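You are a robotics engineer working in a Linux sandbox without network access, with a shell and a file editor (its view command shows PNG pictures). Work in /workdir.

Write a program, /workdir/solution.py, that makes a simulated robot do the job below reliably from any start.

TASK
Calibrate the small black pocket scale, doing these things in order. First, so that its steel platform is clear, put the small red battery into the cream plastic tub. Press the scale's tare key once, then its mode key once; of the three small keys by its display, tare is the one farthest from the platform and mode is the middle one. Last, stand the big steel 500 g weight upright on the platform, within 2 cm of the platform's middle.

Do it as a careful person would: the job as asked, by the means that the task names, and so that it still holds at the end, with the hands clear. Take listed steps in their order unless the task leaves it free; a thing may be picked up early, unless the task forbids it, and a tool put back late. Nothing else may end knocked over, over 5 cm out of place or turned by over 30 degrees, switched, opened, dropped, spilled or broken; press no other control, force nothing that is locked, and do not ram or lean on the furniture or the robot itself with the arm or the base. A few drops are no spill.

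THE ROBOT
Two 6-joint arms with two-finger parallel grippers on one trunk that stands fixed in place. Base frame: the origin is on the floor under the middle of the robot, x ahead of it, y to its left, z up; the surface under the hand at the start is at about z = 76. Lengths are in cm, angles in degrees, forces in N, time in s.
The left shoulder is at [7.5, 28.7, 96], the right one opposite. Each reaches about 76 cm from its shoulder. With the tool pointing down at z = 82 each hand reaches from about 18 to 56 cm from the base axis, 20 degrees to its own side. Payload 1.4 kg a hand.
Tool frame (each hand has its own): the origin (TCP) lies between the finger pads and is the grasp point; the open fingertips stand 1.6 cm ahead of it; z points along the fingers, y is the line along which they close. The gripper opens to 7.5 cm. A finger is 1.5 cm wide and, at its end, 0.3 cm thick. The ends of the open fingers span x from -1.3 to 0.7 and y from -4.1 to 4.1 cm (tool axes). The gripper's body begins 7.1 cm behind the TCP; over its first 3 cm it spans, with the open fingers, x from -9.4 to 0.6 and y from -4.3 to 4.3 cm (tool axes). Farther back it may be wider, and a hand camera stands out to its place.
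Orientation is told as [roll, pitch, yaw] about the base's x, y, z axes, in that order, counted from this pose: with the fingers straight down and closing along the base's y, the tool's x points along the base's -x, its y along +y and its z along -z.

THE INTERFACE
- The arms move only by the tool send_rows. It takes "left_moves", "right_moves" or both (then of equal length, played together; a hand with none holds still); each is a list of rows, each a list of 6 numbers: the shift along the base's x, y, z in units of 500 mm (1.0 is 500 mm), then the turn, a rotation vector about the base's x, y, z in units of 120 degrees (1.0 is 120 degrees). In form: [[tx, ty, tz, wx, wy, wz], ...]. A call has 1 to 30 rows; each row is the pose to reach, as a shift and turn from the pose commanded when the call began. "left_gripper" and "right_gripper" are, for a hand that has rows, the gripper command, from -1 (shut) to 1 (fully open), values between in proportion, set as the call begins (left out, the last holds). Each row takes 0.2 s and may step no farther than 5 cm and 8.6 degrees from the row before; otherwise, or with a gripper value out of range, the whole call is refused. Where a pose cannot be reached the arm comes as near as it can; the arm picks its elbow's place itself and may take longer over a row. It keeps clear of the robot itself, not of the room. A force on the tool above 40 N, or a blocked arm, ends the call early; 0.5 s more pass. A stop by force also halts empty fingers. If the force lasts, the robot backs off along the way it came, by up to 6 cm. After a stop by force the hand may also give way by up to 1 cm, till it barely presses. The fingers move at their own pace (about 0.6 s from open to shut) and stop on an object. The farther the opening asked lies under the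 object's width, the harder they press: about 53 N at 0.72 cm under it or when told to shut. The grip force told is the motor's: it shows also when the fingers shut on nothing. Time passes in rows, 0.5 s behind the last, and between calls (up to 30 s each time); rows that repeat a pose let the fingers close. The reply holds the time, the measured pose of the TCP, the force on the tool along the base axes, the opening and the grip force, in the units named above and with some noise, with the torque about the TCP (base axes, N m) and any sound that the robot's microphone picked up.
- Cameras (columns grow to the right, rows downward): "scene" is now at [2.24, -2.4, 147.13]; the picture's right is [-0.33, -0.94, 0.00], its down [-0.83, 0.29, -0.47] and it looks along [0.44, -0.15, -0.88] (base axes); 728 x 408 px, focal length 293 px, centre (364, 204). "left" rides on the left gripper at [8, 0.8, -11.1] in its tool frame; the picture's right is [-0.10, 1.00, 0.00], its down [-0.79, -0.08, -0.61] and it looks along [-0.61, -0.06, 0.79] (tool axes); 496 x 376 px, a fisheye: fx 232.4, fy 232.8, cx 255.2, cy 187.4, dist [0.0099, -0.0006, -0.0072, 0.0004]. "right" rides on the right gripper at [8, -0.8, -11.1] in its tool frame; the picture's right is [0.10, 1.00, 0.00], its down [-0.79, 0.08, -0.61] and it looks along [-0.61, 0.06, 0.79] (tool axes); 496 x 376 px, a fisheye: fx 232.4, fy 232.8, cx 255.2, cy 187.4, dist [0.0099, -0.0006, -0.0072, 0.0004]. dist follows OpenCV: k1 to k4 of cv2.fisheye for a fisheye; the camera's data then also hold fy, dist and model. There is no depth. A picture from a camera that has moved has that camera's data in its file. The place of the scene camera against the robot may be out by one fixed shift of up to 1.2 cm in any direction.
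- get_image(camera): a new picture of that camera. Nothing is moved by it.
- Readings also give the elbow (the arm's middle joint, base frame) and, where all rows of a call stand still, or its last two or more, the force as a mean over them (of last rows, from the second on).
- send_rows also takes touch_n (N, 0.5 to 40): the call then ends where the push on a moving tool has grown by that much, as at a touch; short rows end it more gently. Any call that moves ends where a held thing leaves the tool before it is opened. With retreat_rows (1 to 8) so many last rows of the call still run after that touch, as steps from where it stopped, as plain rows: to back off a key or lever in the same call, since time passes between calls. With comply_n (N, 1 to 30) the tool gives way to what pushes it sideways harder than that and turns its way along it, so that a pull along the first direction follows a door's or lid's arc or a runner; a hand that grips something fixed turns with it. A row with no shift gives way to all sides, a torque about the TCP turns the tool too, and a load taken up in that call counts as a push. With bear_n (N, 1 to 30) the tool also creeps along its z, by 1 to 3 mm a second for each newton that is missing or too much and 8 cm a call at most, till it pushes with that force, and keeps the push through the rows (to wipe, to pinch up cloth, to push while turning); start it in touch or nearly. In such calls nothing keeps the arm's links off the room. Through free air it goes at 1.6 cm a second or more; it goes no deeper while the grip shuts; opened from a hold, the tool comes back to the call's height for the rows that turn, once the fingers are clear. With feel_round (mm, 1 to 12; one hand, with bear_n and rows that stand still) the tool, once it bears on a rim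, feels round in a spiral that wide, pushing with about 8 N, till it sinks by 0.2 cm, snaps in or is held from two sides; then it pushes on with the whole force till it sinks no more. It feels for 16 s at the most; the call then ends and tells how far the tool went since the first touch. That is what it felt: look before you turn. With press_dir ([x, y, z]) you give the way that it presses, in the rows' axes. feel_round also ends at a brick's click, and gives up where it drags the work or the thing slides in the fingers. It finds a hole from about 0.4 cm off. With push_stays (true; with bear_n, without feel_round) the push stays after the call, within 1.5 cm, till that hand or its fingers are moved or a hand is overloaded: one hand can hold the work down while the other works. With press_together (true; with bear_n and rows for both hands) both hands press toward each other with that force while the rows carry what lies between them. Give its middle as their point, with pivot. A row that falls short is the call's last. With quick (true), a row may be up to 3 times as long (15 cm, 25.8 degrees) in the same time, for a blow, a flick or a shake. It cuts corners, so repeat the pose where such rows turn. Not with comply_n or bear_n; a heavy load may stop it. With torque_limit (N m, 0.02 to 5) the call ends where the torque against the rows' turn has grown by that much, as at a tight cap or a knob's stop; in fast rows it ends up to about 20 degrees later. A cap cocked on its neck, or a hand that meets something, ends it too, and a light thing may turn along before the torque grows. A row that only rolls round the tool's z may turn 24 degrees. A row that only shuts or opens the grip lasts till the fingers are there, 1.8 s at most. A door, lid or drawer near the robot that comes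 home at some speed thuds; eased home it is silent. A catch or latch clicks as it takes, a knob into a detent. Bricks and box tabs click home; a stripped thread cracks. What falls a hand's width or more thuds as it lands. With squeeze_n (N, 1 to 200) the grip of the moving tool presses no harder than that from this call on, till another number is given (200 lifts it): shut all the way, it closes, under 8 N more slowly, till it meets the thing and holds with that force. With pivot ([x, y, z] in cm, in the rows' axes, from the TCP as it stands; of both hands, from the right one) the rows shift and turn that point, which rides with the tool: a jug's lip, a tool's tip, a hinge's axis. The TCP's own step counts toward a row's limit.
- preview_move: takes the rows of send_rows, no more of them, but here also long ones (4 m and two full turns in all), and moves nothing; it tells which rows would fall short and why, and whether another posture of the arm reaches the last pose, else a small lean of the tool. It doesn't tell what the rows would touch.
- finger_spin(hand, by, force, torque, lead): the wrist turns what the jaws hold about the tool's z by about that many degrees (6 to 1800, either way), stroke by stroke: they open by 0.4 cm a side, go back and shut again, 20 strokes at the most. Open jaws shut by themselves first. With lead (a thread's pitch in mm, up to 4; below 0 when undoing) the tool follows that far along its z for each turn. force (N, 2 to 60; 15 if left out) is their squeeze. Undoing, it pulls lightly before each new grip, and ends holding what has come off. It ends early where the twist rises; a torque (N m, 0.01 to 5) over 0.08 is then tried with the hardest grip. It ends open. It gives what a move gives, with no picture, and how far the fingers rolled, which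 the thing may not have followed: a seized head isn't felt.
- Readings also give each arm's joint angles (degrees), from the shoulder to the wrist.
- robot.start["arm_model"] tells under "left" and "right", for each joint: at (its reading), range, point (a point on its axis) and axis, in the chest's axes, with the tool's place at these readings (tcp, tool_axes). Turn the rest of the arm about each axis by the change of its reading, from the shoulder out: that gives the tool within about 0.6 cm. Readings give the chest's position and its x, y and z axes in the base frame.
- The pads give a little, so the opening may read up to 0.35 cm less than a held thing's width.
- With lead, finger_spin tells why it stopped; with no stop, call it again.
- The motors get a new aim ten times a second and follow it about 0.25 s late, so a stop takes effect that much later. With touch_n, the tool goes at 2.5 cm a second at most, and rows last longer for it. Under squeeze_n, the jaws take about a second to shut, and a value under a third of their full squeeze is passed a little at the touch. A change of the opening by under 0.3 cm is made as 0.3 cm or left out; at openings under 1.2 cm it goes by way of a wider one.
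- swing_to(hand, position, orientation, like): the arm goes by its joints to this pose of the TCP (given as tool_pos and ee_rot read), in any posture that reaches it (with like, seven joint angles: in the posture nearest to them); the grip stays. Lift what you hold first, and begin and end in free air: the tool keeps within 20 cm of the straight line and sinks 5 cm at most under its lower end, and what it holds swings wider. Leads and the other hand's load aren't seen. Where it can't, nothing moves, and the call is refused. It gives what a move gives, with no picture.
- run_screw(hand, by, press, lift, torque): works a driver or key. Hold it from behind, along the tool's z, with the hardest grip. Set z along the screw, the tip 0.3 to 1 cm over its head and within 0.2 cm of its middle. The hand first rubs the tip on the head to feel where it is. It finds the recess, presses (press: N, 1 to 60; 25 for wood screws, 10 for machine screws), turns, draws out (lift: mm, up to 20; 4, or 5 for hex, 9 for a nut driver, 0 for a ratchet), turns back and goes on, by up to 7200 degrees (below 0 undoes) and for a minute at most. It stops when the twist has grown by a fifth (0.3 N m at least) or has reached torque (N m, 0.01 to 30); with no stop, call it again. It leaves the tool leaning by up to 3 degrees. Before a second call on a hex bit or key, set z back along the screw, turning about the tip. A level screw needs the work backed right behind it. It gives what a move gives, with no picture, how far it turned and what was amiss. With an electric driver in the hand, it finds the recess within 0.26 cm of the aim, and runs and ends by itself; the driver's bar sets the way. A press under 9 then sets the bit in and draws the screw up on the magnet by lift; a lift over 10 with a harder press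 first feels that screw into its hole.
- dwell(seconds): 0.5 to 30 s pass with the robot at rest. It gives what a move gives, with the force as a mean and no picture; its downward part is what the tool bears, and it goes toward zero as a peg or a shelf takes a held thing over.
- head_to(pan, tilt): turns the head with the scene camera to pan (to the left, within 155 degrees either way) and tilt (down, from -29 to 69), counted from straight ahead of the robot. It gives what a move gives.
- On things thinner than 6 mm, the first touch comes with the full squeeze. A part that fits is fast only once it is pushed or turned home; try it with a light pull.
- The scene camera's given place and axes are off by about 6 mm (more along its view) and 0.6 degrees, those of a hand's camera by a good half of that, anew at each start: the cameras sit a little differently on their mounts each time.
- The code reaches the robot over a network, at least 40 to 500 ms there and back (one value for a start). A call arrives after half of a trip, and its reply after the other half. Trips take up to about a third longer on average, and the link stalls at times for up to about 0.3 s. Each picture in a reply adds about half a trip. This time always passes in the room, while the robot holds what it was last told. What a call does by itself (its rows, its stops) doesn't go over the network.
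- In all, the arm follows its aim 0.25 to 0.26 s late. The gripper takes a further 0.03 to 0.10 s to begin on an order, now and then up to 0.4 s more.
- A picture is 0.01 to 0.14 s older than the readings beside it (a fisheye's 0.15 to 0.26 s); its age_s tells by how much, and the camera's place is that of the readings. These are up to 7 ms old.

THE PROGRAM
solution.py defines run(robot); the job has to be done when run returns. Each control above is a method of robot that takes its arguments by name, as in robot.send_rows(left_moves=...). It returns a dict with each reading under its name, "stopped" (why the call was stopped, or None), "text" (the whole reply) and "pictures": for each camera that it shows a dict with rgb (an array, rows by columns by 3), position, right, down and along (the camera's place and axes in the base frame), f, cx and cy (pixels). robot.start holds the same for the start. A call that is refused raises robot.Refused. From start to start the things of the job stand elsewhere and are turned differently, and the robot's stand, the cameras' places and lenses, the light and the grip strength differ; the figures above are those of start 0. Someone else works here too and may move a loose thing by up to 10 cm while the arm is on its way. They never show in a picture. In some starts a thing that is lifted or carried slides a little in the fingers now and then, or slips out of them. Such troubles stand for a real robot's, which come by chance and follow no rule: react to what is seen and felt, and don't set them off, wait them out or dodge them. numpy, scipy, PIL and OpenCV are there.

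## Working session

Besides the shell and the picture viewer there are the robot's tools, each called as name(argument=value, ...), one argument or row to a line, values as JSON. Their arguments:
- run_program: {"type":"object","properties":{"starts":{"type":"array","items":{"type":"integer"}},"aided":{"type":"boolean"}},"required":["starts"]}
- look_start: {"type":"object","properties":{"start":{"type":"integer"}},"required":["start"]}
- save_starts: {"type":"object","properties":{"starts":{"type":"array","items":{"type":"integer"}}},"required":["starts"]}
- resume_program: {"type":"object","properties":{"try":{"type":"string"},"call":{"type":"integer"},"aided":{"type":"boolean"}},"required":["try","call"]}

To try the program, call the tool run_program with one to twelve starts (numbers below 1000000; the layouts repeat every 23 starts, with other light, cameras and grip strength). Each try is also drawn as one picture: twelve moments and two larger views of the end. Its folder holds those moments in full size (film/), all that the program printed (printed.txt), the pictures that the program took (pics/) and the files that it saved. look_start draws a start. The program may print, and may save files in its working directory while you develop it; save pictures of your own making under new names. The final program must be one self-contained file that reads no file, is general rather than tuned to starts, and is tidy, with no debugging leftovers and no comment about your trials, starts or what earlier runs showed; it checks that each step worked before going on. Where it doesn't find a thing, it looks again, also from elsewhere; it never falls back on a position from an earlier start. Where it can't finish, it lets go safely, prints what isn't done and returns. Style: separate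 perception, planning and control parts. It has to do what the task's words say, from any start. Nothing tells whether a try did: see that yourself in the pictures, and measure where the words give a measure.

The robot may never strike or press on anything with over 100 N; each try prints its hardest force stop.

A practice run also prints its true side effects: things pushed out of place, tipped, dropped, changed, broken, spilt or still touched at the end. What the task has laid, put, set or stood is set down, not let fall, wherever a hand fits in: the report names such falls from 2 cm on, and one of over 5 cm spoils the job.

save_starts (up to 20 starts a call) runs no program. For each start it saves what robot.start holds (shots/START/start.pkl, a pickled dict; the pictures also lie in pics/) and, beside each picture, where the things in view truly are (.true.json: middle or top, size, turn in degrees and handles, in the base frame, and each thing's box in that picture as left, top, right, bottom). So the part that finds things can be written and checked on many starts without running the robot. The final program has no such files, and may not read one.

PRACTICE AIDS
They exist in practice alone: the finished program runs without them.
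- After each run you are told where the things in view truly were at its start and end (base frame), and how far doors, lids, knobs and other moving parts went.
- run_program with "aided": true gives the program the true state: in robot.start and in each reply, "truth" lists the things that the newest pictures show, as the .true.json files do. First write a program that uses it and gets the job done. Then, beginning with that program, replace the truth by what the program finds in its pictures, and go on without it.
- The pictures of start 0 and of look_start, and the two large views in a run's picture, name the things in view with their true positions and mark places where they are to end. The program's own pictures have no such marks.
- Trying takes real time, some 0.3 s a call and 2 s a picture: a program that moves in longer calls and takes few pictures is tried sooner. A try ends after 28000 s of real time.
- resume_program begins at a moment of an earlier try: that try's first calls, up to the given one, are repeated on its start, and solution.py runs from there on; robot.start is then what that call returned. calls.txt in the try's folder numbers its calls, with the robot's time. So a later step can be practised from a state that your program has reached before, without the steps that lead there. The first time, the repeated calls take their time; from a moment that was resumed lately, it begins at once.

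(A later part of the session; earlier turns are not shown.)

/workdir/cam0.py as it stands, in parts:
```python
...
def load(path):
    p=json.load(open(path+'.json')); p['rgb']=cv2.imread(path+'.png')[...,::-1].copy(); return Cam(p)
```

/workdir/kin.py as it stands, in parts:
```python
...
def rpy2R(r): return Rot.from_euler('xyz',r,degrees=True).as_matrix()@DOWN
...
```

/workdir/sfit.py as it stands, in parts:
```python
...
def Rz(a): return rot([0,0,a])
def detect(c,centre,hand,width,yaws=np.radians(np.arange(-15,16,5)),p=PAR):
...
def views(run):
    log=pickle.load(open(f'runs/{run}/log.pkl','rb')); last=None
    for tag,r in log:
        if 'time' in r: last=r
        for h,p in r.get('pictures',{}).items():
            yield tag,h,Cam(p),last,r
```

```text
go left [np.float64(46.7), np.float64(34.0), np.float64(95.0)] [np.float64(3.975693351829396e-16), np.float64(-14.999999999999996), np.float64(5.586485943148732)] -> [46.14, 33.99, 94.29] [-0.1, -14.2, 5.6] [-5.8, -0.9, -2.7] None [] 26.9
go left [26, 32, 101] [0, 0, 0] -> [26.67, 31.82, 101.1] [-0.1, -0.6, 0.5] [3.9, 1.3, 2.2] None [] 29.6
go right [np.float64(41.5), np.float64(5.0), np.float64(93.1)] [np.float64(0.0), np.float64(-14.999999999999996), np.float64(44.58535068239994)] -> [41.46, 4.95, 93.64] [0.8, -15.6, 44.2] [-10.1, -11.4, -4.2] None [] 33.5
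go right [np.float64(39.5), np.float64(3.0), np.float64(86.1)] [np.float64(10.314104815618196), np.float64(-17.229396562958893), np.float64(12.99369509857772)] -> [39.43, 3.05, 84.96] [9.4, -16.1, 14.5] [8.2, 6.9, -0.1] None [] 35.7
go right [np.float64(39.5), np.float64(3.0), np.float64(88.1)] [np.float64(0.0), np.float64(0.0), np.float64(94.5603990647187)] -> [39.67, 3.03, 89.15] [0.3, -1.6, 93.4] [-9.5, -11.3, -3.2] None [] 39.2
go right [np.float64(33.1), np.float64(-12.8), np.float64(93.3)] [np.float64(-3.1805546814635168e-15), np.float64(-10.000000000000002), np.float64(32.38214931009313)] -> [33.09, -12.66, 92.83] [0.1, -8.8, 33.6] [1.7, 2.7, 2.9] None [] 42.1
go right [np.float64(33.1), np.float64(-12.8), np.float64(87.3)] [np.float64(-3.1805546814635168e-15), np.float64(-20.000000000000004), np.float64(32.38214931009312)] -> [33.33, -12.7, 87.33] [0.2, -20.2, 32.1] [4.4, 4.0, -0.4] None [] 43.7
go right [np.float64(32.1), np.float64(-12.8), np.float64(85.3)] [np.float64(6.3611093629270335e-15), np.float64(-19.99999999999999), np.float64(33.36449792439127)] -> [32.19, -13.03, 85.13] [0.2, -20.3, 32.8] [3.5, 1.7, 1.0] None [] 45.0

start 6: the program ran to its end; ended at 54 s after 31 calls; force stops 0; side effects: none; picture: runs/005_start6/film.png
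truly, at the start (base frame, cm): battery middle [47.0, -0.6, 78.6], turned -102.0 degrees; spent battery tub middle [37.7, 22.4, 79.0], turned 41.0 degrees; calibration weight middle [33.8, -24.9, 79.3], turned -82.0 degrees; pocket scale platform top [44.9, 0.0, 78.1], turned -90.0 degrees; pocket scale middle [43.5, 0.0, 77.1], turned -90.0 degrees; tester slider middle [54.4, -33.7, 77.7], slid to 0.0 (shut 0.0, open 2.0); weighing dish middle [55.5, 27.5, 77.1], turned -90.0 degrees; battery tester middle [56.6, -37.0, 77.0], turned -90.0 degrees
truly, at the end (base frame, cm): battery middle [47.0, -0.6, 78.6], turned -102.0 degrees; spent battery tub middle [37.7, 22.4, 79.0], turned 41.0 degrees; calibration weight middle [33.8, -24.9, 79.3], turned -82.0 degrees; pocket scale platform top [44.9, 0.0, 78.1], turned -90.0 degrees; tester slider middle [54.4, -33.7, 77.7], slid to 0.0 (shut 0.0, open 2.0); battery tester middle [56.6, -37.0, 77.0], turned -90.0 degrees; pocket scale middle [43.5, 0.0, 77.1], turned -90.0 degrees; right work table drawer middle [59.2, -33.3, 66.2], slid to 0.0 (shut 0.0, open 66.1); battery middle [63.0, -46.2, 76.9], turned 0.0 degrees; weighing dish middle [55.5, 27.5, 77.1], turned -90.0 degrees; battery middle [63.0, -48.7, 76.9], turned 0.0 degrees; battery tray middle [63.0, -50.0, 76.6], turned -90.0 degrees; wash bowl middle [40.0, -65.5, 78.8], turned -90.0 degrees; case hook middle [70.1, -42.5, 79.0], turned to 0.0 degrees (shut 0.0, open 70.0); battery middle [63.0, -53.7, 76.9], turned 0.0 degrees; woven mat middle [68.0, -2.0, 76.1], its own corners [[51.5, 21.0, 76.1], [51.5, -25.0, 76.1], [84.5, -25.0, 76.1], [84.5, 21.0, 76.1]], 100% lying open
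truly, parts that move: tester slider slides from 0 (shut) to 20 (open) mm: 0 at the start, 0 to 0 on the way, 0 at the end; left work table drawer slides from 0 (shut) to 661 (open) mm: 0 at the start, 0 to 0 on the way, 0 at the end; right work table drawer slides from 0 (shut) to 661 (open) mm: 0 at the start, 0 to 0 on the way, 0 at the end; tare key slides from 0 (shut) to 1 (open) mm: -0 at the start, -0 to -0 on the way, -0 at the end; mode key slides from 0 (shut) to 1 (open) mm: -0 at the start, -0 to -0 on the way, -0 at the end; power key slides from 0 (shut) to 1 (open) mm: -0 at the start, -0 to -0 on the way, -0 at the end; case hook turns from 0 (shut) to 70 (open) degrees: 0 at the start, 0 to 0 on the way, 0 at the end
1161038), np.float64(-107.03370565831423)] -> [46.84, -0.03, 84.91] [7.6, -2.3, -105.8] [12.2, -9.2, -0.4] None [] 20.1
go left [np.float64(47.0), np.float64(-0.6), np.float64(84.6)] [np.float64(0.0), np.float64(-24.999999999999996), np.float64(-36.75345207277333)] -> [46.98, -1.16, 85.07] [2.1, -25.2, -37.7] [9.4, -5.8, 0.0] None [] 23.9
go left [np.float64(37.7), np.float64(22.4), np.float64(93.0)] [np.float64(7.951386703658792e-16), np.float64(-14.999999999999996), np.float64(-13.516239512000034)] -> [38.42, 22.35, 93.49] [0.2, -15.6, -13.1] [4.8, -2.0, 2.1] None [] 27.4
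go left [np.float64(37.7), np.float64(22.4), np.float64(86.0)] [np.float64(0.0), np.float64(-20.000000000000004), np.float64(-13.51623951200004)] -> [37.74, 22.56, 86.59] [0.3, -20.5, -13.5] [1.4, -0.5, 2.3] None [] 29.7
go left [np.float64(37.7), np.float64(22.4), np.float64(95.0)] [np.float64(7.951386703658792e-16), np.float64(-14.999999999999996), np.float64(-13.516239512000034)] -> [37.28, 22.47, 94.13] [-0.1, -14.2, -13.7] [-2.7, 0.2, -2.7] None [] 31.9
go left [26, 32, 101] [0, 0, 0] -> [25.78, 31.9, 101.17] [-0.2, 0.3, 0.1] [3.4, 0.0, 0.1] None [] 34.8
go right [np.float64(41.5), np.float64(0.0), np.float64(93.1)] [np.float64(-6.3611093629270335e-15), np.float64(-9.99999999999999), np.float64(40.18132749964901)] -> [41.36, 0.0, 93.59] [0.7, -10.4, 39.6] [-9.1, -7.5, -3.5] None [] 38.4
go right [np.float64(39.5), np.float64(-2.0), np.float64(86.1)] [np.float64(10.314104815618196), np.float64(-17.229396562958904), np.float64(8.302734498366027)] -> [39.16, -1.72, 85.32] [9.5, -16.4, 9.7] [6.8, 5.1, 0.0] None [] 41.2
go right [np.float64(39.5), np.float64(-2.0), np.float64(88.1)] [np.float64(0.0), np.float64(0.0), np.float64(89.86943846450698)] -> [39.77, -2.39, 88.79] [0.1, -1.4, 89.0] [-3.7, -4.6, -1.1] None [] 45.3
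go right [np.float64(33.8), np.float64(-24.9), np.float64(93.3)] [np.float64(0.0), np.float64(-9.99999999999999), np.float64(10.35562129489603)] -> [33.84, -24.63, 92.92] [-0.1, -8.9, 11.3] [4.1, 1.8, 1.2] None [] 49.4
go right [np.float64(33.8), np.float64(-24.9), np.float64(87.3)] [np.float64(0.0), np.float64(-19.99999999999999), np.float64(10.35562129489603)] -> [33.74, -24.8, 87.49] [0.2, -19.8, 10.1] [2.1, 1.6, 1.1] None [] 51.5
go right [np.float64(32.8), np.float64(-24.9), np.float64(85.3)] [np.float64(7.951386703658792e-16), np.float64(-19.99999999999999), np.float64(10.733204100500593)] -> [32.66, -25.11, 85.26] [0.0, -20.1, 10.6] [3.6, 2.8, -0.6] None [] 53.5

start 8: the program ran to its end; ended at 35 s after 31 calls; force stops 0; side effects: none; picture: runs/005_start8/film.png
truly, at the start (base frame, cm): battery middle [44.1, -1.8, 78.6], turned 60.0 degrees; spent battery tub middle [42.2, 29.8, 79.0], turned 116.0 degrees; calibration weight middle [41.3, -12.8, 79.3], turned -127.0 degrees; pocket scale platform top [44.9, 0.0, 78.1], turned -90.0 degrees; pocket scale middle [43.5, 0.0, 77.1], turned -90.0 degrees; wash bowl middle [40.0, -65.5, 78.8], turned -90.0 degrees; weighing dish middle [55.5, 27.5, 77.1], turned -90.0 degrees; tester slider middle [54.4, -33.7, 77.7], slid to 0.0 (shut 0.0, open 2.0); battery tester middle [56.6, -37.0, 77.0], turned -90.0 degrees; battery middle [63.0, -46.2, 76.9], turned 0.0 degrees; battery middle [63.0, -48.7, 76.9], turned 0.0 degrees; battery tray middle [63.0, -50.0, 76.6], turned -90.0 degrees; battery middle [63.0, -53.7, 76.9], turned 0.0 degrees; small weighing dish middle [65.0, 27.5, 76.8], turned -90.0 degrees
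truly, at the end (base frame, cm): battery middle [44.1, -1.8, 78.6], turned 60.0 degrees; spent battery tub middle [42.2, 29.8, 79.0], turned 116.0 degrees; tare key middle [38.6, -2.0, 78.0], slid to -0.0 (shut 0.0, open 0.1); mode key middle [39.3, -2.0, 78.0], slid to -0.0 (shut 0.0, open 0.1); calibration weight middle [41.3, -12.8, 79.3], turned -127.0 degrees; pocket scale platform top [44.9, 0.0, 78.1], turned -90.0 degrees; power key middle [39.9, -2.0, 78.0], slid to -0.0 (shut 0.0, open 0.1); pocket scale middle [43.5, 0.0, 77.1], turned -90.0 degrees; tester slider middle [54.4, -33.7, 77.7], slid to 0.0 (shut 0.0, open 2.0); battery tester middle [56.6, -37.0, 77.0], turned -90.0 degrees; woven mat middle [68.0, -2.0, 76.1], its own corners [[51.5, 21.0, 76.1], [51.5, -25.0, 76.1], [84.5, -25.0, 76.1], [84.5, 21.0, 76.1]], 100% lying open; right work table drawer middle [59.2, -33.3, 66.2], slid to 0.0 (shut 0.0, open 66.1); weighing dish middle [55.5, 27.5, 77.1], turned -90.0 degrees; battery middle [63.0, -46.2, 76.9], turned 0.0 degrees; case hook middle [70.1, -42.5, 79.0], turned to 0.0 degrees (shut 0.0, open 70.0); battery middle [63.0, -48.7, 76.9], turned 0.0 degrees
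truly, parts that move: tester slider slides from 0 (shut) to 20 (open) mm: 0 at the start, 0 to 0 on the way, 0 at the end; right work table drawer slides from 0 (shut) to 661 (open) mm: 0 at the start, 0 to 0 on the way, 0 at the end; tare key slides from 0 (shut) to 1 (open) mm: -0 at the start, -0 to -0 on the way, -0 at the end; mode key slides from 0 (shut) to 1 (open) mm: -0 at the start, -0 to -0 on the way, -0 at the end; power key slides from 0 (shut) to 1 (open) mm: -0 at the start, -0 to -0 on the way, -0 at the end; left work table drawer slides from 0 (shut) to 661 (open) mm: 0 at the start, 0 to 0 on the way, 0 at the end; case hook turns from 0 (shut) to 70 (open) degrees: 0 at the start, 0 to 0 on the way, 0 at the end
195526), np.float64(-109.9200215974171)] -> [43.81, -1.46, 86.17] [-1.0, -4.4, -24.7] [0.9, -0.6, -1.3] None [] 13.0
go left [np.float64(44.1), np.float64(-1.8), np.float64(84.6)] [np.float64(0.0), np.float64(-24.999999999999996), np.float64(-39.84991766198019)] -> [43.98, -1.6, 83.87] [0.5, -24.0, -40.3] [-0.6, 0.5, -0.9] None [] 14.5
go left [np.float64(42.2), np.float64(29.8), np.float64(93.0)] [np.float64(0.0), np.float64(-14.999999999999996), np.float64(-0.3165480472730064)] -> [42.31, 29.43, 93.47] [0.1, -15.8, -0.4] [1.9, -1.5, -0.9] None [] 17.4
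go left [np.float64(42.2), np.float64(29.8), np.float64(86.0)] [np.float64(-4.969616689786745e-17), np.float64(-19.99999999999999), np.float64(-0.3165480472730065)] -> [42.41, 29.71, 86.81] [-0.3, -21.0, -0.3] [1.7, -0.2, 2.0] None [] 18.7
go left [np.float64(42.2), np.float64(29.8), np.float64(95.0)] [np.float64(0.0), np.float64(-14.999999999999996), np.float64(-0.3165480472730064)] -> [41.97, 29.83, 94.54] [-0.2, -14.8, -0.4] [-4.6, -1.7, -2.4] None [] 20.0
go left [26, 32, 101] [0, 0, 0] -> [26.4, 31.93, 101.03] [-0.1, -0.2, 0.0] [4.4, 0.8, 3.7] None [] 21.9
go right [np.float64(41.5), np.float64(0.0), np.float64(93.1)] [np.float64(3.1805546814635168e-15), np.float64(-9.99999999999999), np.float64(40.2001638860953)] -> [41.33, 0.08, 93.73] [0.4, -10.5, 39.3] [-5.9, -6.6, -2.8] None [] 25.1
go right [np.float64(39.5), np.float64(-2.0), np.float64(86.1)] [np.float64(10.314104815618194), np.float64(-17.22939656295888), np.float64(8.322878472827812)] -> [39.39, -1.84, 85.09] [9.4, -16.3, 9.7] [5.6, 4.2, 0.3] None [] 26.8
go right [np.float64(39.5), np.float64(-2.0), np.float64(88.1)] [np.float64(0.0), np.float64(0.0), np.float64(89.88958243896877)] -> [39.66, -2.15, 88.92] [0.3, -1.4, 89.0] [2.5, 1.6, 0.8] None [] 30.1
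go right [np.float64(41.3), np.float64(-12.8), np.float64(93.3)] [np.float64(3.1805546814635168e-15), np.float64(-9.99999999999999), np.float64(25.97775737772027)] -> [41.18, -12.65, 92.55] [0.2, -8.8, 26.7] [5.7, 3.4, 0.3] None [] 32.8
go right [np.float64(41.3), np.float64(-12.8), np.float64(87.3)] [np.float64(-3.1805546814635168e-15), np.float64(-19.99999999999999), np.float64(25.977757377720273)] -> [41.38, -12.75, 87.48] [-0.1, -20.1, 26.1] [7.5, 3.9, -0.4] None [] 33.9
go right [np.float64(40.3), np.float64(-12.8), np.float64(85.3)] [np.float64(0.0), np.float64(-20.000000000000004), np.float64(26.631829444641756)] -> [40.33, -13.1, 85.34] [-0.1, -20.0, 26.2] [6.0, 1.5, 0.4] None [] 34.8

start 9: the program ran to its end; ended at 38 s after 31 calls; force stops 0; side effects: none; picture: runs/005_start9/film.png
truly, at the start (base frame, cm): battery middle [50.6, 1.6, 78.6], turned 110.0 degrees; spent battery tub middle [51.3, 19.3, 79.0], turned -162.0 degrees; calibration weight middle [46.3, -17.3, 79.3], turned -171.0 degrees; pocket scale platform top [49.9, 0.0, 78.1], turned -90.0 degrees; pocket scale middle [48.5, 0.0, 77.1], turned -90.0 degrees; weighing dish middle [60.5, 27.5, 77.1], turned -90.0 degrees
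truly, at the end (base frame, cm): battery middle [50.6, 1.6, 78.6], turned 110.0 degrees; spent battery tub middle [51.3, 19.3, 79.0], turned -162.0 degrees; tare key middle [43.6, -2.0, 78.0], slid to -0.0 (shut 0.0, open 0.1); mode key middle [44.3, -2.0, 78.0], slid to -0.0 (shut 0.0, open 0.1); calibration weight middle [46.3, -17.3, 79.3], turned -171.0 degrees; pocket scale platform top [49.9, 0.0, 78.1], turned -90.0 degrees; power key middle [44.9, -2.0, 78.0], slid to -0.0 (shut 0.0, open 0.1); pocket scale middle [48.5, 0.0, 77.1], turned -90.0 degrees; tester slider middle [59.5, -33.7, 77.7], slid to 0.0 (shut 0.0, open 2.0); battery tester middle [61.6, -37.0, 77.0], turned -90.0 degrees; right work table drawer middle [64.2, -33.3, 66.2], slid to 0.0 (shut 0.0, open 66.1); woven mat middle [73.0, -2.0, 76.1], its own corners [[56.5, 21.0, 76.1], [56.5, -25.0, 76.1], [89.5, -25.0, 76.1], [89.5, 21.0, 76.1]], 100% lying open; battery middle [68.0, -46.2, 76.9], turned 0.0 degrees; case hook middle [75.1, -42.4, 79.0], turned to 0.0 degrees (shut 0.0, open 70.0); battery middle [68.0, -48.7, 76.9], turned 0.0 degrees; battery tray middle [68.0, -50.0, 76.6], turned -90.0 degrees
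truly, parts that move: tester slider slides from 0 (shut) to 20 (open) mm: 0 at the start, 0 to 0 on the way, 0 at the end; left work table drawer slides from 0 (shut) to 661 (open) mm: 0 at the start, 0 to 0 on the way, 0 at the end; tare key slides from 0 (shut) to 1 (open) mm: -0 at the start, -0 to -0 on the way, -0 at the end; mode key slides from 0 (shut) to 1 (open) mm: -0 at the start, -0 to -0 on the way, -0 at the end; power key slides from 0 (shut) to 1 (open) mm: -0 at the start, -0 to -0 on the way, -0 at the end; right work table drawer slides from 0 (shut) to 661 (open) mm: 0 at the start, 0 to 0 on the way, 0 at the end; case hook turns from 0 (shut) to 70 (open) degrees: 0 at the start, 0 to 0 on the way, 0 at the end
[] 14.2
go left [np.float64(50.6), np.float64(1.6), np.float64(84.6)] [np.float64(-3.1805546814635168e-15), np.float64(-24.999999999999996), np.float64(-32.478672917147755)] -> [50.66, 1.55, 84.1] [0.4, -24.5, -33.4] [9.7, -5.4, 0.1] None [] 15.4
go left [np.float64(51.3), np.float64(19.3), np.float64(93.0)] [np.float64(7.951386703658792e-16), np.float64(-14.999999999999996), np.float64(-13.277877835171793)] -> [51.34, 19.12, 93.0] [0.0, -15.6, -13.3] [1.0, -1.1, -1.3] None [] 17.7
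go left [np.float64(51.3), np.float64(19.3), np.float64(86.0)] [np.float64(7.951386703658792e-16), np.float64(-19.99999999999999), np.float64(-13.277877835171797)] -> [51.23, 19.23, 86.14] [0.0, -19.9, -13.1] [7.9, -1.1, -0.1] None [] 19.1
go left [np.float64(51.3), np.float64(19.3), np.float64(95.0)] [np.float64(7.951386703658792e-16), np.float64(-14.999999999999996), np.float64(-13.277877835171793)] -> [51.35, 19.24, 95.67] [0.1, -16.6, -13.0] [-9.5, 2.3, -3.1] None [] 20.7
go left [26, 32, 101] [0, 0, 0] -> [26.48, 32.06, 100.9] [0.1, 0.5, -0.1] [4.7, -0.8, 2.4] None [] 23.6
go right [np.float64(46.5), np.float64(0.0), np.float64(93.1)] [np.float64(-6.3611093629270335e-15), np.float64(-20.000000000000004), np.float64(36.537989133494875)] -> [46.28, -0.31, 93.33] [0.5, -20.3, 36.2] [2.8, 1.7, 2.1] None [] 27.1
go right [np.float64(44.5), np.float64(-2.0), np.float64(86.1)] [np.float64(10.314104815618196), np.float64(-17.22939656295888), np.float64(4.470401862345423)] -> [44.52, -1.8, 85.4] [9.4, -16.7, 6.0] [7.4, 5.4, 0.2] None [] 28.9
go right [np.float64(44.5), np.float64(-2.0), np.float64(88.1)] [np.float64(-3.834240958400054), np.float64(-3.2115417642271806), np.float64(86.14463246610843)] -> [44.56, -2.05, 88.78] [-3.6, -4.2, 85.1] [-8.3, -7.0, -2.5] None [] 32.2
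go right [np.float64(46.3), np.float64(-17.3), np.float64(93.3)] [np.float64(-1.5902773407317584e-15), np.float64(-9.99999999999999), np.float64(17.50447272684363)] -> [46.1, -17.08, 92.37] [0.1, -8.7, 18.4] [2.1, 2.2, -0.5] None [] 35.0
go right [np.float64(46.3), np.float64(-17.3), np.float64(87.3)] [np.float64(-1.5902773407317584e-15), np.float64(-20.000000000000004), np.float64(17.50447272684363)] -> [46.49, -17.19, 87.45] [0.2, -20.1, 17.5] [6.0, 2.5, 0.8] None [] 36.2
go right [np.float64(45.3), np.float64(-17.3), np.float64(85.3)] [np.float64(-1.5902773407317584e-15), np.float64(-20.000000000000004), np.float64(17.921708879502244)] -> [45.27, -17.45, 85.35] [0.2, -20.2, 17.5] [7.5, 2.6, -1.0] None [] 37.3

start 12: the program ran to its end; ended at 42 s after 31 calls; force stops 0; side effects: none; picture: runs/005_start12/film.png
truly, at the start (base frame, cm): battery middle [43.9, -2.2, 78.5], turned 62.0 degrees; spent battery tub middle [49.6, 16.2, 79.0], turned 20.0 degrees; calibration weight middle [54.0, -28.7, 79.3], turned -79.0 degrees; pocket scale platform top [49.9, -5.0, 78.1], turned -90.0 degrees; pocket scale middle [48.5, -5.0, 77.1], turned -90.0 degrees; tester slider middle [59.4, -38.7, 77.7], slid to 0.0 (shut 0.0, open 2.0); weighing dish middle [60.5, 22.5, 77.1], turned -90.0 degrees
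truly, at the end (base frame, cm): battery middle [43.9, -2.2, 78.5], turned 62.0 degrees; spent battery tub middle [49.6, 16.2, 79.0], turned 20.0 degrees; tare key middle [43.6, -7.0, 78.0], slid to -0.0 (shut 0.0, open 0.1); mode key middle [44.3, -7.0, 78.0], slid to -0.0 (shut 0.0, open 0.1); calibration weight middle [54.0, -28.7, 79.3], turned -79.0 degrees; pocket scale platform top [49.9, -5.0, 78.1], turned -90.0 degrees; tester slider middle [59.4, -38.7, 77.7], slid to 0.0 (shut 0.0, open 2.0); battery tester middle [61.6, -42.0, 77.0], turned -90.0 degrees; power key middle [44.9, -7.0, 78.0], slid to -0.0 (shut 0.0, open 0.1); right work table drawer middle [64.2, -38.3, 66.2], slid to 0.0 (shut 0.0, open 66.1); pocket scale middle [48.5, -5.0, 77.1], turned -90.0 degrees; battery middle [68.0, -51.2, 76.9], turned 0.0 degrees; case hook middle [75.1, -47.5, 79.0], turned to 0.0 degrees (shut 0.0, open 70.0); battery middle [68.0, -53.7, 76.9], turned 0.0 degrees; woven mat middle [73.0, -7.0, 76.1], its own corners [[56.5, 16.0, 76.1], [56.5, -30.0, 76.1], [89.5, -30.0, 76.1], [89.5, 16.0, 76.1]], 100% lying open; battery tray middle [68.0, -55.0, 76.6], turned -90.0 degrees
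truly, parts that move: tester slider slides from 0 (shut) to 20 (open) mm: 0 at the start, 0 to 0 on the way, 0 at the end; tare key slides from 0 (shut) to 1 (open) mm: -0 at the start, -0 to -0 on the way, -0 at the end; mode key slides from 0 (shut) to 1 (open) mm: -0 at the start, -0 to -0 on the way, -0 at the end; power key slides from 0 (shut) to 1 (open) mm: -0 at the start, -0 to -0 on the way, -0 at the end; left work table drawer slides from 0 (shut) to 661 (open) mm: 0 at the start, 0 to 0 on the way, 0 at the end; tester needle turns from -44 (shut) to 46 (open) degrees: -44 at the start, -44 to -44 on the way, -44 at the end; right work table drawer slides from 0 (shut) to 661 (open) mm: 0 at the start, 0 to 0 on the way, 0 at the end; case hook turns from 0 (shut) to 70 (open) degrees: 0 at the start, 0 to 0 on the way, 0 at the end
.97, -2.31, 86.48] [-2.6, -4.7, -9.8] [-2.3, 2.6, 0.2] None [] 14.5
go left [np.float64(43.9), np.float64(-2.2), np.float64(84.5)] [np.float64(3.1805546814635168e-15), np.float64(-25.00000000000001), np.float64(-40.342588036551916)] -> [43.74, -2.02, 83.49] [0.4, -23.6, -40.4] [8.7, -6.5, -0.4] None [] 16.8
go left [np.float64(49.6), np.float64(16.2), np.float64(93.0)] [np.float64(1.5902773407317584e-15), np.float64(-14.999999999999996), np.float64(-17.55135065527653)] -> [49.55, 15.97, 93.81] [-0.1, -16.4, -18.1] [-0.3, 0.2, 0.0] None [] 19.6
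go left [np.float64(49.6), np.float64(16.2), np.float64(86.0)] [np.float64(0.0), np.float64(-19.99999999999999), np.float64(-17.55135065527653)] -> [49.56, 16.07, 85.66] [0.0, -19.1, -17.8] [5.9, -2.4, 1.2] None [] 21.3
go left [np.float64(49.6), np.float64(16.2), np.float64(95.0)] [np.float64(1.5902773407317584e-15), np.float64(-14.999999999999996), np.float64(-17.55135065527653)] -> [49.52, 16.26, 95.45] [0.0, -16.1, -17.5] [-8.8, 0.8, -3.3] None [] 23.2
go left [26, 32, 101] [0, 0, 0] -> [26.36, 32.11, 100.69] [0.2, 0.5, 0.3] [4.0, -0.6, 3.1] None [] 26.3
go right [np.float64(46.5), np.float64(-5.0), np.float64(93.1)] [np.float64(0.0), np.float64(-9.99999999999999), np.float64(31.696610367377957)] -> [46.58, -5.06, 93.11] [0.4, -10.9, 31.6] [-11.0, -7.9, -4.7] None [] 29.5
go right [np.float64(44.5), np.float64(-7.0), np.float64(86.1)] [np.float64(10.314104815618196), np.float64(-17.229396562958893), np.float64(-0.7015329704736573)] -> [44.17, -6.93, 85.58] [9.4, -16.0, 0.6] [5.2, 2.9, -1.0] None [] 31.6
go right [np.float64(44.5), np.float64(-7.0), np.float64(88.1)] [np.float64(0.0), np.float64(0.0), np.float64(80.86517099566733)] -> [44.8, -7.01, 89.1] [0.6, -1.6, 79.5] [-10.3, -7.1, -1.8] None [] 35.1
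go right [np.float64(54.0), np.float64(-28.7), np.float64(93.3)] [np.float64(-1.987846675914698e-16), np.float64(-14.999999999999996), np.float64(1.5633092570873746)] -> [53.85, -28.39, 93.08] [-0.2, -14.9, 2.6] [-12.2, -0.3, -3.6] None [] 38.7
go right [np.float64(54.0), np.float64(-28.7), np.float64(87.3)] [np.float64(-9.93923337957349e-17), np.float64(-20.000000000000004), np.float64(1.5633092570873743)] -> [53.94, -28.66, 86.18] [0.0, -18.5, 1.8] [8.7, 0.2, 0.1] None [] 40.1
go right [np.float64(53.0), np.float64(-28.7), np.float64(85.3)] [np.float64(-9.93923337957349e-17), np.float64(-20.000000000000004), np.float64(1.596554120220941)] -> [53.01, -28.71, 85.68] [0.0, -20.1, 1.4] [8.6, 1.4, -0.5] None [] 41.5

start 13: the program ran to its end; ended at 43 s after 31 calls; force stops 0; side effects: none; picture: runs/005_start13/film.png
truly, at the start (base frame, cm): battery middle [47.4, 1.8, 78.6], turned 158.0 degrees; spent battery tub middle [43.1, 19.0, 79.0], turned -146.0 degrees; calibration weight middle [48.3, -9.6, 79.3], turned 36.0 degrees; pocket scale platform top [44.9, 0.0, 78.1], turned -90.0 degrees; pocket scale middle [43.5, 0.0, 77.1], turned -90.0 degrees; weighing dish middle [55.5, 27.5, 77.1], turned -90.0 degrees; tester slider middle [54.4, -33.7, 77.7], slid to 0.0 (shut 0.0, open 2.0); battery tester middle [56.6, -37.0, 77.0], turned -90.0 degrees; small weighing dish middle [65.0, 27.5, 76.8], turned -90.0 degrees
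truly, at the end (base frame, cm): battery middle [47.4, 1.8, 78.6], turned 158.0 degrees; spent battery tub middle [43.1, 19.0, 79.0], turned -146.0 degrees; tare key middle [38.6, -2.0, 78.0], slid to -0.0 (shut 0.0, open 0.1); mode key middle [39.3, -2.0, 78.0], slid to -0.0 (shut 0.0, open 0.1); calibration weight middle [48.3, -9.6, 79.3], turned 36.0 degrees; pocket scale platform top [44.9, 0.0, 78.1], turned -90.0 degrees; power key middle [39.9, -2.0, 78.0], slid to -0.0 (shut 0.0, open 0.1); pocket scale middle [43.5, 0.0, 77.1], turned -90.0 degrees; woven mat middle [68.0, -2.0, 76.1], its own corners [[51.5, 21.0, 76.1], [51.5, -25.0, 76.1], [84.5, -25.0, 76.1], [84.5, 21.0, 76.1]], 100% lying open; tester slider middle [54.4, -33.7, 77.7], slid to 0.0 (shut 0.0, open 2.0); tester needle middle [57.4, -36.2, 77.6], turned to -44.0 degrees (shut -44.0, open 46.0); battery tester middle [56.6, -37.0, 77.0], turned -90.0 degrees; right work table drawer middle [59.2, -33.3, 66.2], slid to 0.0 (shut 0.0, open 66.1); weighing dish middle [55.5, 27.5, 77.1], turned -90.0 degrees; battery middle [63.0, -46.2, 76.9], turned 0.0 degrees; case hook middle [70.1, -42.5, 79.0], turned to 0.0 degrees (shut 0.0, open 70.0)
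truly, parts that move: tester slider slides from 0 (shut) to 20 (open) mm: 0 at the start, 0 to 0 on the way, 0 at the end; left work table drawer slides from 0 (shut) to 661 (open) mm: 0 at the start, 0 to 0 on the way, 0 at the end; tare key slides from 0 (shut) to 1 (open) mm: -0 at the start, -0 to -0 on the way, -0 at the end; mode key slides from 0 (shut) to 1 (open) mm: -0 at the start, -0 to -0 on the way, -0 at the end; power key slides from 0 (shut) to 1 (open) mm: -0 at the start, -0 to -0 on the way, -0 at the end; right work table drawer slides from 0 (shut) to 661 (open) mm: 0 at the start, 0 to 0 on the way, 0 at the end; case hook turns from 0 (shut) to 70 (open) degrees: 0 at the start, 0 to 0 on the way, 0 at the end; tester needle turns from -44 (shut) to 46 (open) degrees: -44 at the start, -44 to -44 on the way, -44 at the end
, -2.3, -103.2] [11.4, -8.2, 1.1] None [] 16.2
go left [np.float64(47.4), np.float64(1.8), np.float64(84.6)] [np.float64(-3.1805546814635168e-15), np.float64(-24.999999999999986), np.float64(-34.24521107548633)] -> [47.15, 1.59, 84.36] [0.6, -24.0, -35.5] [5.5, -4.0, -0.9] None [] 19.5
go left [np.float64(43.1), np.float64(19.0), np.float64(93.0)] [np.float64(-1.5902773407317584e-15), np.float64(-14.999999999999996), np.float64(-16.49647584571679)] -> [43.48, 18.87, 93.14] [0.4, -15.3, -15.9] [5.0, -1.7, 0.4] None [] 22.0
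go left [np.float64(43.1), np.float64(19.0), np.float64(86.0)] [np.float64(-3.1805546814635168e-15), np.float64(-19.99999999999998), np.float64(-16.49647584571679)] -> [42.78, 19.28, 86.32] [-0.1, -19.8, -16.0] [4.7, -2.3, -0.8] None [] 23.6
go left [np.float64(43.1), np.float64(19.0), np.float64(95.0)] [np.float64(-1.5902773407317584e-15), np.float64(-14.999999999999996), np.float64(-16.49647584571679)] -> [42.88, 19.13, 94.96] [0.1, -15.8, -16.7] [-3.5, 1.1, -2.1] None [] 25.3
go left [26, 32, 101] [0, 0, 0] -> [26.83, 31.75, 101.18] [-0.2, -0.2, 0.0] [4.3, 0.2, 2.7] None [] 27.9
go right [np.float64(41.5), np.float64(0.0), np.float64(93.1)] [np.float64(-3.1805546814635168e-15), np.float64(-9.99999999999999), np.float64(40.20162219540207)] -> [41.72, -0.08, 93.07] [0.3, -10.6, 39.6] [-2.4, -2.7, -1.6] None [] 31.2
go right [np.float64(39.5), np.float64(-2.0), np.float64(86.1)] [np.float64(10.314104815618194), np.float64(-17.22939656295888), np.float64(8.324531063793795)] -> [39.38, -1.93, 85.7] [9.3, -16.2, 9.8] [8.0, 6.4, -0.7] None [] 33.4
go right [np.float64(39.5), np.float64(-2.0), np.float64(88.1)] [np.float64(0.0), np.float64(0.0), np.float64(89.89123502993476)] -> [39.57, -2.04, 88.84] [0.7, -1.8, 88.9] [-4.0, -4.1, -1.0] None [] 36.9
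go right [np.float64(48.3), np.float64(-9.6), np.float64(93.3)] [np.float64(0.0), np.float64(-10.000000000000002), np.float64(25.752283538467246)] -> [49.11, -8.82, 93.33] [0.1, -12.0, 26.7] [-11.1, -4.8, -4.3] None [] 39.9
go right [np.float64(48.3), np.float64(-9.6), np.float64(87.3)] [np.float64(-1.5902773407317584e-15), np.float64(-20.000000000000004), np.float64(25.752283538467253)] -> [47.38, -10.27, 86.2] [-0.1, -15.8, 25.4] [8.3, 5.3, 0.7] None [] 41.6
go right [np.float64(47.3), np.float64(-9.6), np.float64(85.3)] [np.float64(-3.1805546814635168e-15), np.float64(-20.000000000000004), np.float64(26.292560443380378)] -> [47.32, -9.94, 85.52] [-0.2, -20.3, 25.8] [6.5, 2.3, -0.4] None [] 42.8

start 15: the program ran to its end; ended at 47 s after 31 calls; force stops 0; side effects: none; picture: runs/005_start15/film.png
truly, at the start (base frame, cm): battery middle [41.3, 1.8, 78.5], turned -7.0 degrees; spent battery tub middle [34.8, 23.7, 79.0], turned -49.0 degrees; calibration weight middle [40.4, -20.1, 79.3], turned 86.0 degrees; pocket scale platform top [44.9, 5.0, 78.1], turned -90.0 degrees; pocket scale middle [43.5, 5.0, 77.1], turned -90.0 degrees; tester slider middle [54.4, -28.7, 77.7], slid to 0.0 (shut 0.0, open 2.0); weighing dish middle [55.5, 32.5, 77.1], turned -90.0 degrees; battery tester middle [56.6, -32.0, 77.0], turned -90.0 degrees
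truly, at the end (base frame, cm): battery middle [41.3, 1.8, 78.5], turned -7.0 degrees; spent battery tub middle [37.1, 28.5, 79.0], turned -49.0 degrees; tare key middle [38.6, 3.0, 78.0], slid to -0.0 (shut 0.0, open 0.1); calibration weight middle [40.4, -20.1, 79.3], turned 86.0 degrees; pocket scale platform top [44.9, 5.0, 78.1], turned -90.0 degrees; tester slider middle [54.4, -28.7, 77.7], slid to 0.0 (shut 0.0, open 2.0); battery tester middle [56.6, -32.0, 77.0], turned -90.0 degrees; pocket scale middle [43.5, 5.0, 77.1], turned -90.0 degrees; right work table drawer middle [59.2, -28.3, 66.2], slid to 0.0 (shut 0.0, open 66.1); battery middle [63.0, -41.2, 76.9], turned 0.0 degrees; battery middle [63.0, -43.7, 76.9], turned 0.0 degrees; battery tray middle [63.0, -45.0, 76.6], turned -90.0 degrees; case hook middle [70.1, -37.5, 79.0], turned to 0.0 degrees (shut 0.0, open 70.0); battery middle [63.0, -48.7, 76.9], turned 0.0 degrees; weighing dish middle [55.5, 32.5, 77.1], turned -90.0 degrees; woven mat middle [68.0, 3.0, 76.1], its own corners [[51.5, 26.0, 76.1], [51.5, -20.0, 76.1], [84.5, -20.0, 76.1], [84.5, 26.0, 76.1]], 100% lying open
truly, parts that move: tester slider slides from 0 (shut) to 20 (open) mm: 0 at the start, 0 to 0 on the way, 0 at the end; right work table drawer slides from 0 (shut) to 661 (open) mm: 0 at the start, 0 to 0 on the way, 0 at the end; tare key slides from 0 (shut) to 1 (open) mm: -0 at the start, -0 to -0 on the way, -0 at the end; mode key slides from 0 (shut) to 1 (open) mm: -0 at the start, -0 to -0 on the way, -0 at the end; power key slides from 0 (shut) to 1 (open) mm: -0 at the start, -0 to -0 on the way, -0 at the end; left work table drawer slides from 0 (shut) to 661 (open) mm: 0 at the start, 0 to 0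 on the way, 0 at the end; case hook turns from 0 (shut) to 70 (open) degrees: 0 at the start, 0 to 0 on the way, 0 at the end; weight case lid turns from 0 (shut) to 92 (open) degrees: -0 at the start, -0 to -0 on the way, -0 at the end
-108.61028899352257)] -> [41.19, 1.95, 85.35] [-0.4, 0.9, -107.5] [5.9, -4.8, -0.3] None [] 17.0
go left [np.float64(41.3), np.float64(1.8), np.float64(84.5)] [np.float64(0.0), np.float64(-24.999999999999996), np.float64(-38.6102889935226)] -> [41.15, 1.63, 84.59] [0.8, -24.2, -39.9] [4.0, -4.1, -0.9] None [] 20.5
go left [np.float64(34.8), np.float64(23.7), np.float64(93.0)] [np.float64(1.5902773407317584e-15), np.float64(-14.999999999999996), np.float64(-12.320100038106837)] -> [35.39, 23.66, 93.23] [0.6, -16.2, -11.5] [5.6, -1.8, 0.9] None [] 23.6
go left [np.float64(34.8), np.float64(23.7), np.float64(86.0)] [np.float64(0.0), np.float64(-19.99999999999999), np.float64(-12.320100038106835)] -> [34.47, 23.74, 86.62] [0.1, -20.2, -12.6] [1.5, -0.9, 1.5] None [] 25.4
go left [np.float64(34.8), np.float64(23.7), np.float64(95.0)] [np.float64(1.5902773407317584e-15), np.float64(-14.999999999999996), np.float64(-12.320100038106837)] -> [34.75, 24.07, 94.63] [0.0, -14.7, -12.2] [-3.3, -0.1, -1.4] None [] 27.3
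go left [26, 32, 101] [0, 0, 0] -> [26.06, 31.56, 100.46] [-0.2, 0.8, 0.0] [0.0, -1.2, -2.6] None [] 29.6
go right [np.float64(41.5), np.float64(5.0), np.float64(93.1)] [np.float64(0.0), np.float64(-14.999999999999996), np.float64(44.60183690218697)] -> [41.77, 4.94, 93.23] [0.2, -15.8, 44.0] [-8.8, -9.8, -4.7] None [] 33.3
go right [np.float64(39.5), np.float64(3.0), np.float64(86.1)] [np.float64(10.314104815618197), np.float64(-17.229396562958893), np.float64(13.011187718807415)] -> [38.82, 2.95, 85.33] [9.3, -15.9, 14.6] [0.4, 1.2, -1.6] None [] 35.6
go right [np.float64(39.5), np.float64(3.0), np.float64(88.1)] [np.float64(0.0), np.float64(0.0), np.float64(94.57789168494838)] -> [40.51, 3.77, 88.67] [-1.3, -3.0, 93.7] [-2.3, -3.4, -3.1] None [] 39.4
go right [np.float64(40.4), np.float64(-20.1), np.float64(93.3)] [np.float64(1.5902773407317584e-15), np.float64(-9.99999999999999), np.float64(16.0707068603652)] -> [39.54, -20.93, 93.19] [1.6, -7.7, 17.0] [0.6, 0.7, -0.3] None [] 43.0
go right [np.float64(40.4), np.float64(-20.1), np.float64(87.3)] [np.float64(1.5902773407317584e-15), np.float64(-19.99999999999999), np.float64(16.0707068603652)] -> [40.68, -20.16, 87.17] [0.6, -19.8, 15.5] [2.4, 0.3, 1.6] None [] 45.0
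go right [np.float64(39.4), np.float64(-20.1), np.float64(85.3)] [np.float64(-1.5902773407317584e-15), np.float64(-19.99999999999999), np.float64(16.525969647558796)] -> [39.1, -20.03, 85.15] [0.1, -20.0, 16.3] [3.7, 0.0, 0.0] None [] 46.4

start 19: the program ran to its end; ended at 38 s after 31 calls; force stops 0; side effects: none; picture: runs/005_start19/film.png
truly, at the start (base frame, cm): battery middle [55.6, 1.0, 78.6], turned 167.0 degrees; spent battery tub middle [46.5, 16.3, 79.0], turned -147.0 degrees; calibration weight middle [52.3, -16.0, 79.3], turned -49.0 degrees; pocket scale platform top [54.9, 0.0, 78.1], turned -90.0 degrees; pocket scale middle [53.5, 0.0, 77.1], turned -90.0 degrees; weighing dish middle [65.5, 27.5, 77.1], turned -90.0 degrees
truly, at the end (base frame, cm): battery middle [55.6, 1.0, 78.6], turned 167.0 degrees; spent battery tub middle [46.5, 16.3, 79.0], turned -147.0 degrees; tare key middle [48.6, -2.0, 78.0], slid to -0.0 (shut 0.0, open 0.1); mode key middle [49.3, -2.0, 78.0], slid to -0.0 (shut 0.0, open 0.1); calibration weight middle [52.3, -16.0, 79.3], turned -49.0 degrees; pocket scale platform top [54.9, 0.0, 78.1], turned -90.0 degrees; power key middle [49.9, -2.0, 78.0], slid to -0.0 (shut 0.0, open 0.1); pocket scale middle [53.5, 0.0, 77.1], turned -90.0 degrees; tester slider middle [64.5, -33.7, 77.7], slid to 0.0 (shut 0.0, open 2.0); battery tester middle [66.6, -37.0, 77.0], turned -90.0 degrees; woven mat middle [78.0, -2.0, 76.1], its own corners [[61.5, 21.0, 76.1], [61.5, -25.0, 76.1], [94.5, -25.0, 76.1], [94.5, 21.0, 76.1]], 100% lying open; right work table drawer middle [69.2, -33.3, 66.2], slid to 0.0 (shut 0.0, open 66.1); battery middle [73.0, -46.2, 76.9], turned 0.0 degrees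; case hook middle [80.1, -42.4, 79.0], turned to 0.0 degrees (shut 0.0, open 70.0); battery middle [73.0, -48.7, 76.9], turned 0.0 degrees; battery tray middle [73.0, -50.0, 76.6], turned -90.0 degrees
truly, parts that move: tester slider slides from 0 (shut) to 20 (open) mm: 0 at the start, 0 to 0 on the way, 0 at the end; left work table drawer slides from 0 (shut) to 661 (open) mm: 0 at the start, 0 to 0 on the way, 0 at the end; tare key slides from 0 (shut) to 1 (open) mm: -0 at the start, -0 to -0 on the way, -0 at the end; mode key slides from 0 (shut) to 1 (open) mm: -0 at the start, -0 to -0 on the way, -0 at the end; power key slides from 0 (shut) to 1 (open) mm: -0 at the start, -0 to -0 on the way, -0 at the end; right work table drawer slides from 0 (shut) to 661 (open) mm: 0 at the start, 0 to 0 on the way, 0 at the end; weight case lid turns from 0 (shut) to 92 (open) degrees: -0 at the start, -0 to -0 on the way, -0 at the end; case hook turns from 0 (shut) to 70 (open) degrees: 0 at the start, 0 to 0 on the way, 0 at the end
6.9, -23.1, -15.5] [-3.5, 2.4, 1.3] None [] 14.7
go left [np.float64(55.6), np.float64(1.0), np.float64(84.6)] [np.float64(3.1805546814635168e-15), np.float64(-30.000000000000004), np.float64(-30.327504998683523)] -> [55.53, 1.08, 83.69] [-0.3, -29.0, -30.1] [13.6, -7.0, -0.5] None [] 16.1
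go left [np.float64(46.5), np.float64(16.3), np.float64(93.0)] [np.float64(-1.5902773407317584e-15), np.float64(-14.999999999999996), np.float64(-18.706209548721688)] -> [46.43, 15.82, 93.24] [0.4, -15.7, -19.4] [4.3, -1.2, 0.6] None [] 18.3
go left [np.float64(46.5), np.float64(16.3), np.float64(86.0)] [np.float64(0.0), np.float64(-19.99999999999999), np.float64(-18.70620954872168)] -> [46.28, 16.5, 86.07] [0.2, -19.5, -18.7] [-0.6, 1.0, 0.9] None [] 19.7
go left [np.float64(46.5), np.float64(16.3), np.float64(95.0)] [np.float64(-1.5902773407317584e-15), np.float64(-14.999999999999996), np.float64(-18.706209548721688)] -> [46.57, 16.42, 95.27] [-0.1, -16.1, -18.6] [-10.1, 2.7, -3.8] None [] 21.2
go left [26, 32, 101] [0, 0, 0] -> [26.51, 32.01, 100.94] [-0.3, 0.5, 0.1] [2.1, -0.5, 0.6] None [] 23.8
go right [np.float64(51.5), np.float64(0.0), np.float64(93.1)] [np.float64(0.0), np.float64(-29.999999999999993), np.float64(33.39549777569227)] -> [51.2, -0.22, 93.2] [0.6, -30.2, 33.2] [-0.8, -0.7, 1.4] None [] 27.5
go right [np.float64(49.5), np.float64(-2.0), np.float64(86.1)] [np.float64(10.314104815618194), np.float64(-17.22939656295888), np.float64(1.1984758341239605)] -> [49.56, -1.69, 86.66] [10.5, -17.8, 1.9] [-0.9, -0.4, 0.5] None [] 29.2
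go right [np.float64(49.5), np.float64(-2.0), np.float64(88.1)] [np.float64(-11.599476026156365), np.float64(-9.576578515569945), np.float64(83.74013627565328)] -> [49.39, -2.1, 86.99] [-11.4, -9.2, 82.7] [0.2, -0.3, -0.2] None [] 32.5
go right [np.float64(52.3), np.float64(-16.0), np.float64(93.3)] [np.float64(-1.5902773407317584e-15), np.float64(-14.999999999999996), np.float64(16.816134861329743)] -> [52.15, -16.13, 92.96] [-0.8, -13.8, 17.7] [-7.1, -2.3, -4.9] None [] 35.5
go right [np.float64(52.3), np.float64(-16.0), np.float64(87.3)] [np.float64(0.0), np.float64(-20.000000000000004), np.float64(16.81613486132974)] -> [52.48, -15.88, 87.5] [-0.1, -20.3, 17.0] [7.8, 2.3, 0.8] None [] 36.7
go right [np.float64(51.3), np.float64(-16.0), np.float64(85.3)] [np.float64(-1.5902773407317584e-15), np.float64(-19.99999999999999), np.float64(17.16582512870029)] -> [51.18, -16.19, 85.43] [0.0, -20.2, 16.8] [0.0, 0.0, -0.8] None [] 37.8
```

```bash
cd /workdir
cat > t4.py <<'E'
from sfit import *
import glob
out={}
for run in sorted(glob.glob('runs/005_*')):
    run=run[5:]; log=pickle.load(open(f'runs/{run}/log.pkl','rb')); T=[r for t,r in log if t=='truth'][0]['T']
    S=np.array(T['pocket scale']['centre']); yaw=np.radians(T['pocket scale']['yaw']+90); L=[]
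    for tag,h,c,last,r in views(run):
        if h=='scene': continue
        if np.linalg.norm(c.pos-S)>42: continue
        f=detect(c,S[:2],h,last[h+'_width'],yaw+np.radians([-8,-4,0,4,8]))
        if not f or f['score']<.8 or f['vis']<80: continue
        Rt=Rz(yaw)@f['R'].T; pt=np.r_[S[:2],76]-Rt@f['t']
        L.append(dict(tag=tag,h=h,c=c,last=last,f=f,Rt=Rt,pt=pt))
    out[run]=(log[0][1],L); print(run,len(L),end='; ')
pickle.dump(out,open('fits.pkl','wb'))
E
python3 t4.py
cat > t5.py <<'E'
from sfit import *
from kin import Arm
np.set_printoptions(precision=2,suppress=True,linewidth=200)
F=pickle.load(open('fits.pkl','rb'))
for run in list(F)[:2]:
    st,L=F[run]
    for h in ['left','right']:
        for d in L:
            if d['h']!=h: continue
            c=d['c'];l=d['last'];R=rpy2R(l[h+'_ee_rot']);p=np.array(l[h+'_tool_pos']); dR=d['Rt']@c.R.T
            tip=d['pt']+dR@(p-c.pos)
            print(run[4:],h[0],d['tag'][:3],'d%2.0f'%np.linalg.norm(d['f']['t']),'q',np.round(l[h+'_joint angles']).astype(int),'rot base',np.degrees(Rot.from_matrix(dR).as_rotvec()).round(1),'tool',(np.degrees(Rot.from_matrix(dR).as_rotvec())@R).round(1),'tcp err',tip-p)
E
echo; python3 t5.py
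```

```text
005_start1 11; 005_start12 11; 005_start13 12; 005_start15 11; 005_start19 13; 005_start2 12; 005_start3 12; 005_start4 10; 005_start5 7; 005_start6 12; 005_start8 10; 005_start9 11; 
start1 l bat d26 q [34 47  0 51 63 90  0] rot base [-2.8  2.8  0.5] tool [ 3.4  0.8 -1.8] tcp err [ 0.65  0.16 -0.84]
start1 l bat d21 q [30 54  0 51 64 90 46] rot base [-1.1  0.6  1.2] tool [ 0.8  0.7 -1.4] tcp err [ 0.17 -0.2  -0.27]
start1 l bat d23 q [ 39  60   0  44  73  91 -64] rot base [-1.5  0.1  2.1] tool [-0.3 -1.3 -2.2] tcp err [-0.26  0.31 -0.66]
start1 l bat d18 q [34 44  0 76 36 91  0] rot base [-0.8  1.4  0.5] tool [ 1.1  0.7 -1.1] tcp err [-0.06 -0.27 -0.4 ]
start1 l tub d34 q [30 18  0 93 53 90  0] rot base [-1.1  1.1  1.1] tool [ 1.1  0.4 -1.5] tcp err [ 0.   -0.19 -0.04]
start1 l tub d35 q [31 18  0 91 57 90  0] rot base [-1.5  0.4  1.8] tool [ 1.  -0.4 -2.1] tcp err [-0.04 -0.17 -0.34]
start1 r sca d29 q [40 47  0 48 74 89  0] rot base [ 1.9 -0.7  2.6] tool [-1.4 -1.7 -2.4] tcp err [ 0.06  0.25 -0.24]
start1 r sca d23 q [37 32  0 93 36 89 26] rot base [ 0.1 -2.3  2.6] tool [-0.5 -1.8 -3. ] tcp err [-0.55  0.69  0.09]
start1 r sca d26 q [ 43  47   0  59  73  89 -46] rot base [3.4 0.  2.8] tool [-0.2 -3.4 -2.8] tcp err [ 0.14  0.22 -0.36]
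start1 r wei d32 q [24 34  0 72 65 90 -1] rot base [ 1.1 -1.6  3. ] tool [-0.8 -2.  -2.9] tcp err [-0.16  0.43 -0.43]
start1 r wei d28 q [24 26  0 96 37 90  0] rot base [-0.4 -2.   2.7] tool [ 0.1 -1.7 -2.9] tcp err [-0.35  0.45  0.23]
start12 l bat d30 q [40 52  0 41 72 89  0] rot base [ 1.   0.1 -2.8] tool [0.1 0.8 2.9] tcp err [ 0.99 -0.17  0.23]
start12 l bat d25 q [37 64  0 32 78 90 46] rot base [ 1.4 -0.9 -2.7] tool [-1.1 -0.9  2.8] tcp err [ 0.3  -0.01 -0.08]
start12 l bat d25 q [38 71  0 18 85 90 28] rot base [ 1.9 -0.5 -2.2] tool [-1.8 -0.   2.4] tcp err [ 0.6  -0.04  0.13]
start12 l bat d23 q [40 43  0 79 34 90  0] rot base [ 1.8 -1.  -2.2] tool [-1.   0.4  2.9] tcp err [0.49 0.02 0.37]
start12 l tub d37 q [18 37  0 64 62 90  0] rot base [ 0.4  0.1 -3. ] tool [0.5 0.2 3. ] tcp err [ 0.92 -0.18 -0.49]
start12 l tub d32 q [18 37  0 84 40 90  0] rot base [-0.5 -0.6 -3.7] tool [ 1.5 -0.8  3.4] tcp err [ 0.84  0.2  -0.59]
start12 l tub d38 q [18 38  0 60 67 90  0] rot base [ 0.3  0.4 -3.5] tool [0.8 0.5 3.4] tcp err [ 1.21 -0.24 -0.62]
start12 r sca d29 q [31 52  0 40 77 90  0] rot base [-1.7  4.1 -1.6] tool [-0.4  4.4  1.7] tcp err [ 0.26 -1.41 -0.38]
start12 r sca d24 q [28 34  0 89 39 89 26] rot base [-2.2  2.1 -1.8] tool [2.6 1.9 1.4] tcp err [-0.18 -0.85 -0.18]
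start12 r sca d27 q [ 34  51   0  51  77  88 -45] rot base [-0.2  3.5 -1.3] tool [-3.4  0.8  1.4] tcp err [ 0.7  -1.41 -0.02]
start12 r wei d36 q [ 2 46  0 51 68 90  0] rot base [ 0.8  3.1 -1.4] tool [-0.5  3.   1.6] tcp err [-0.08 -0.08 -0.76]/workdir/sfit.py:55: RuntimeWarning: divide by zero encountered in divide
  L=np.clip(np.log(np.maximum(g,1)/ref)/np.log(6)+1,0,1).astype(np.float32)
```

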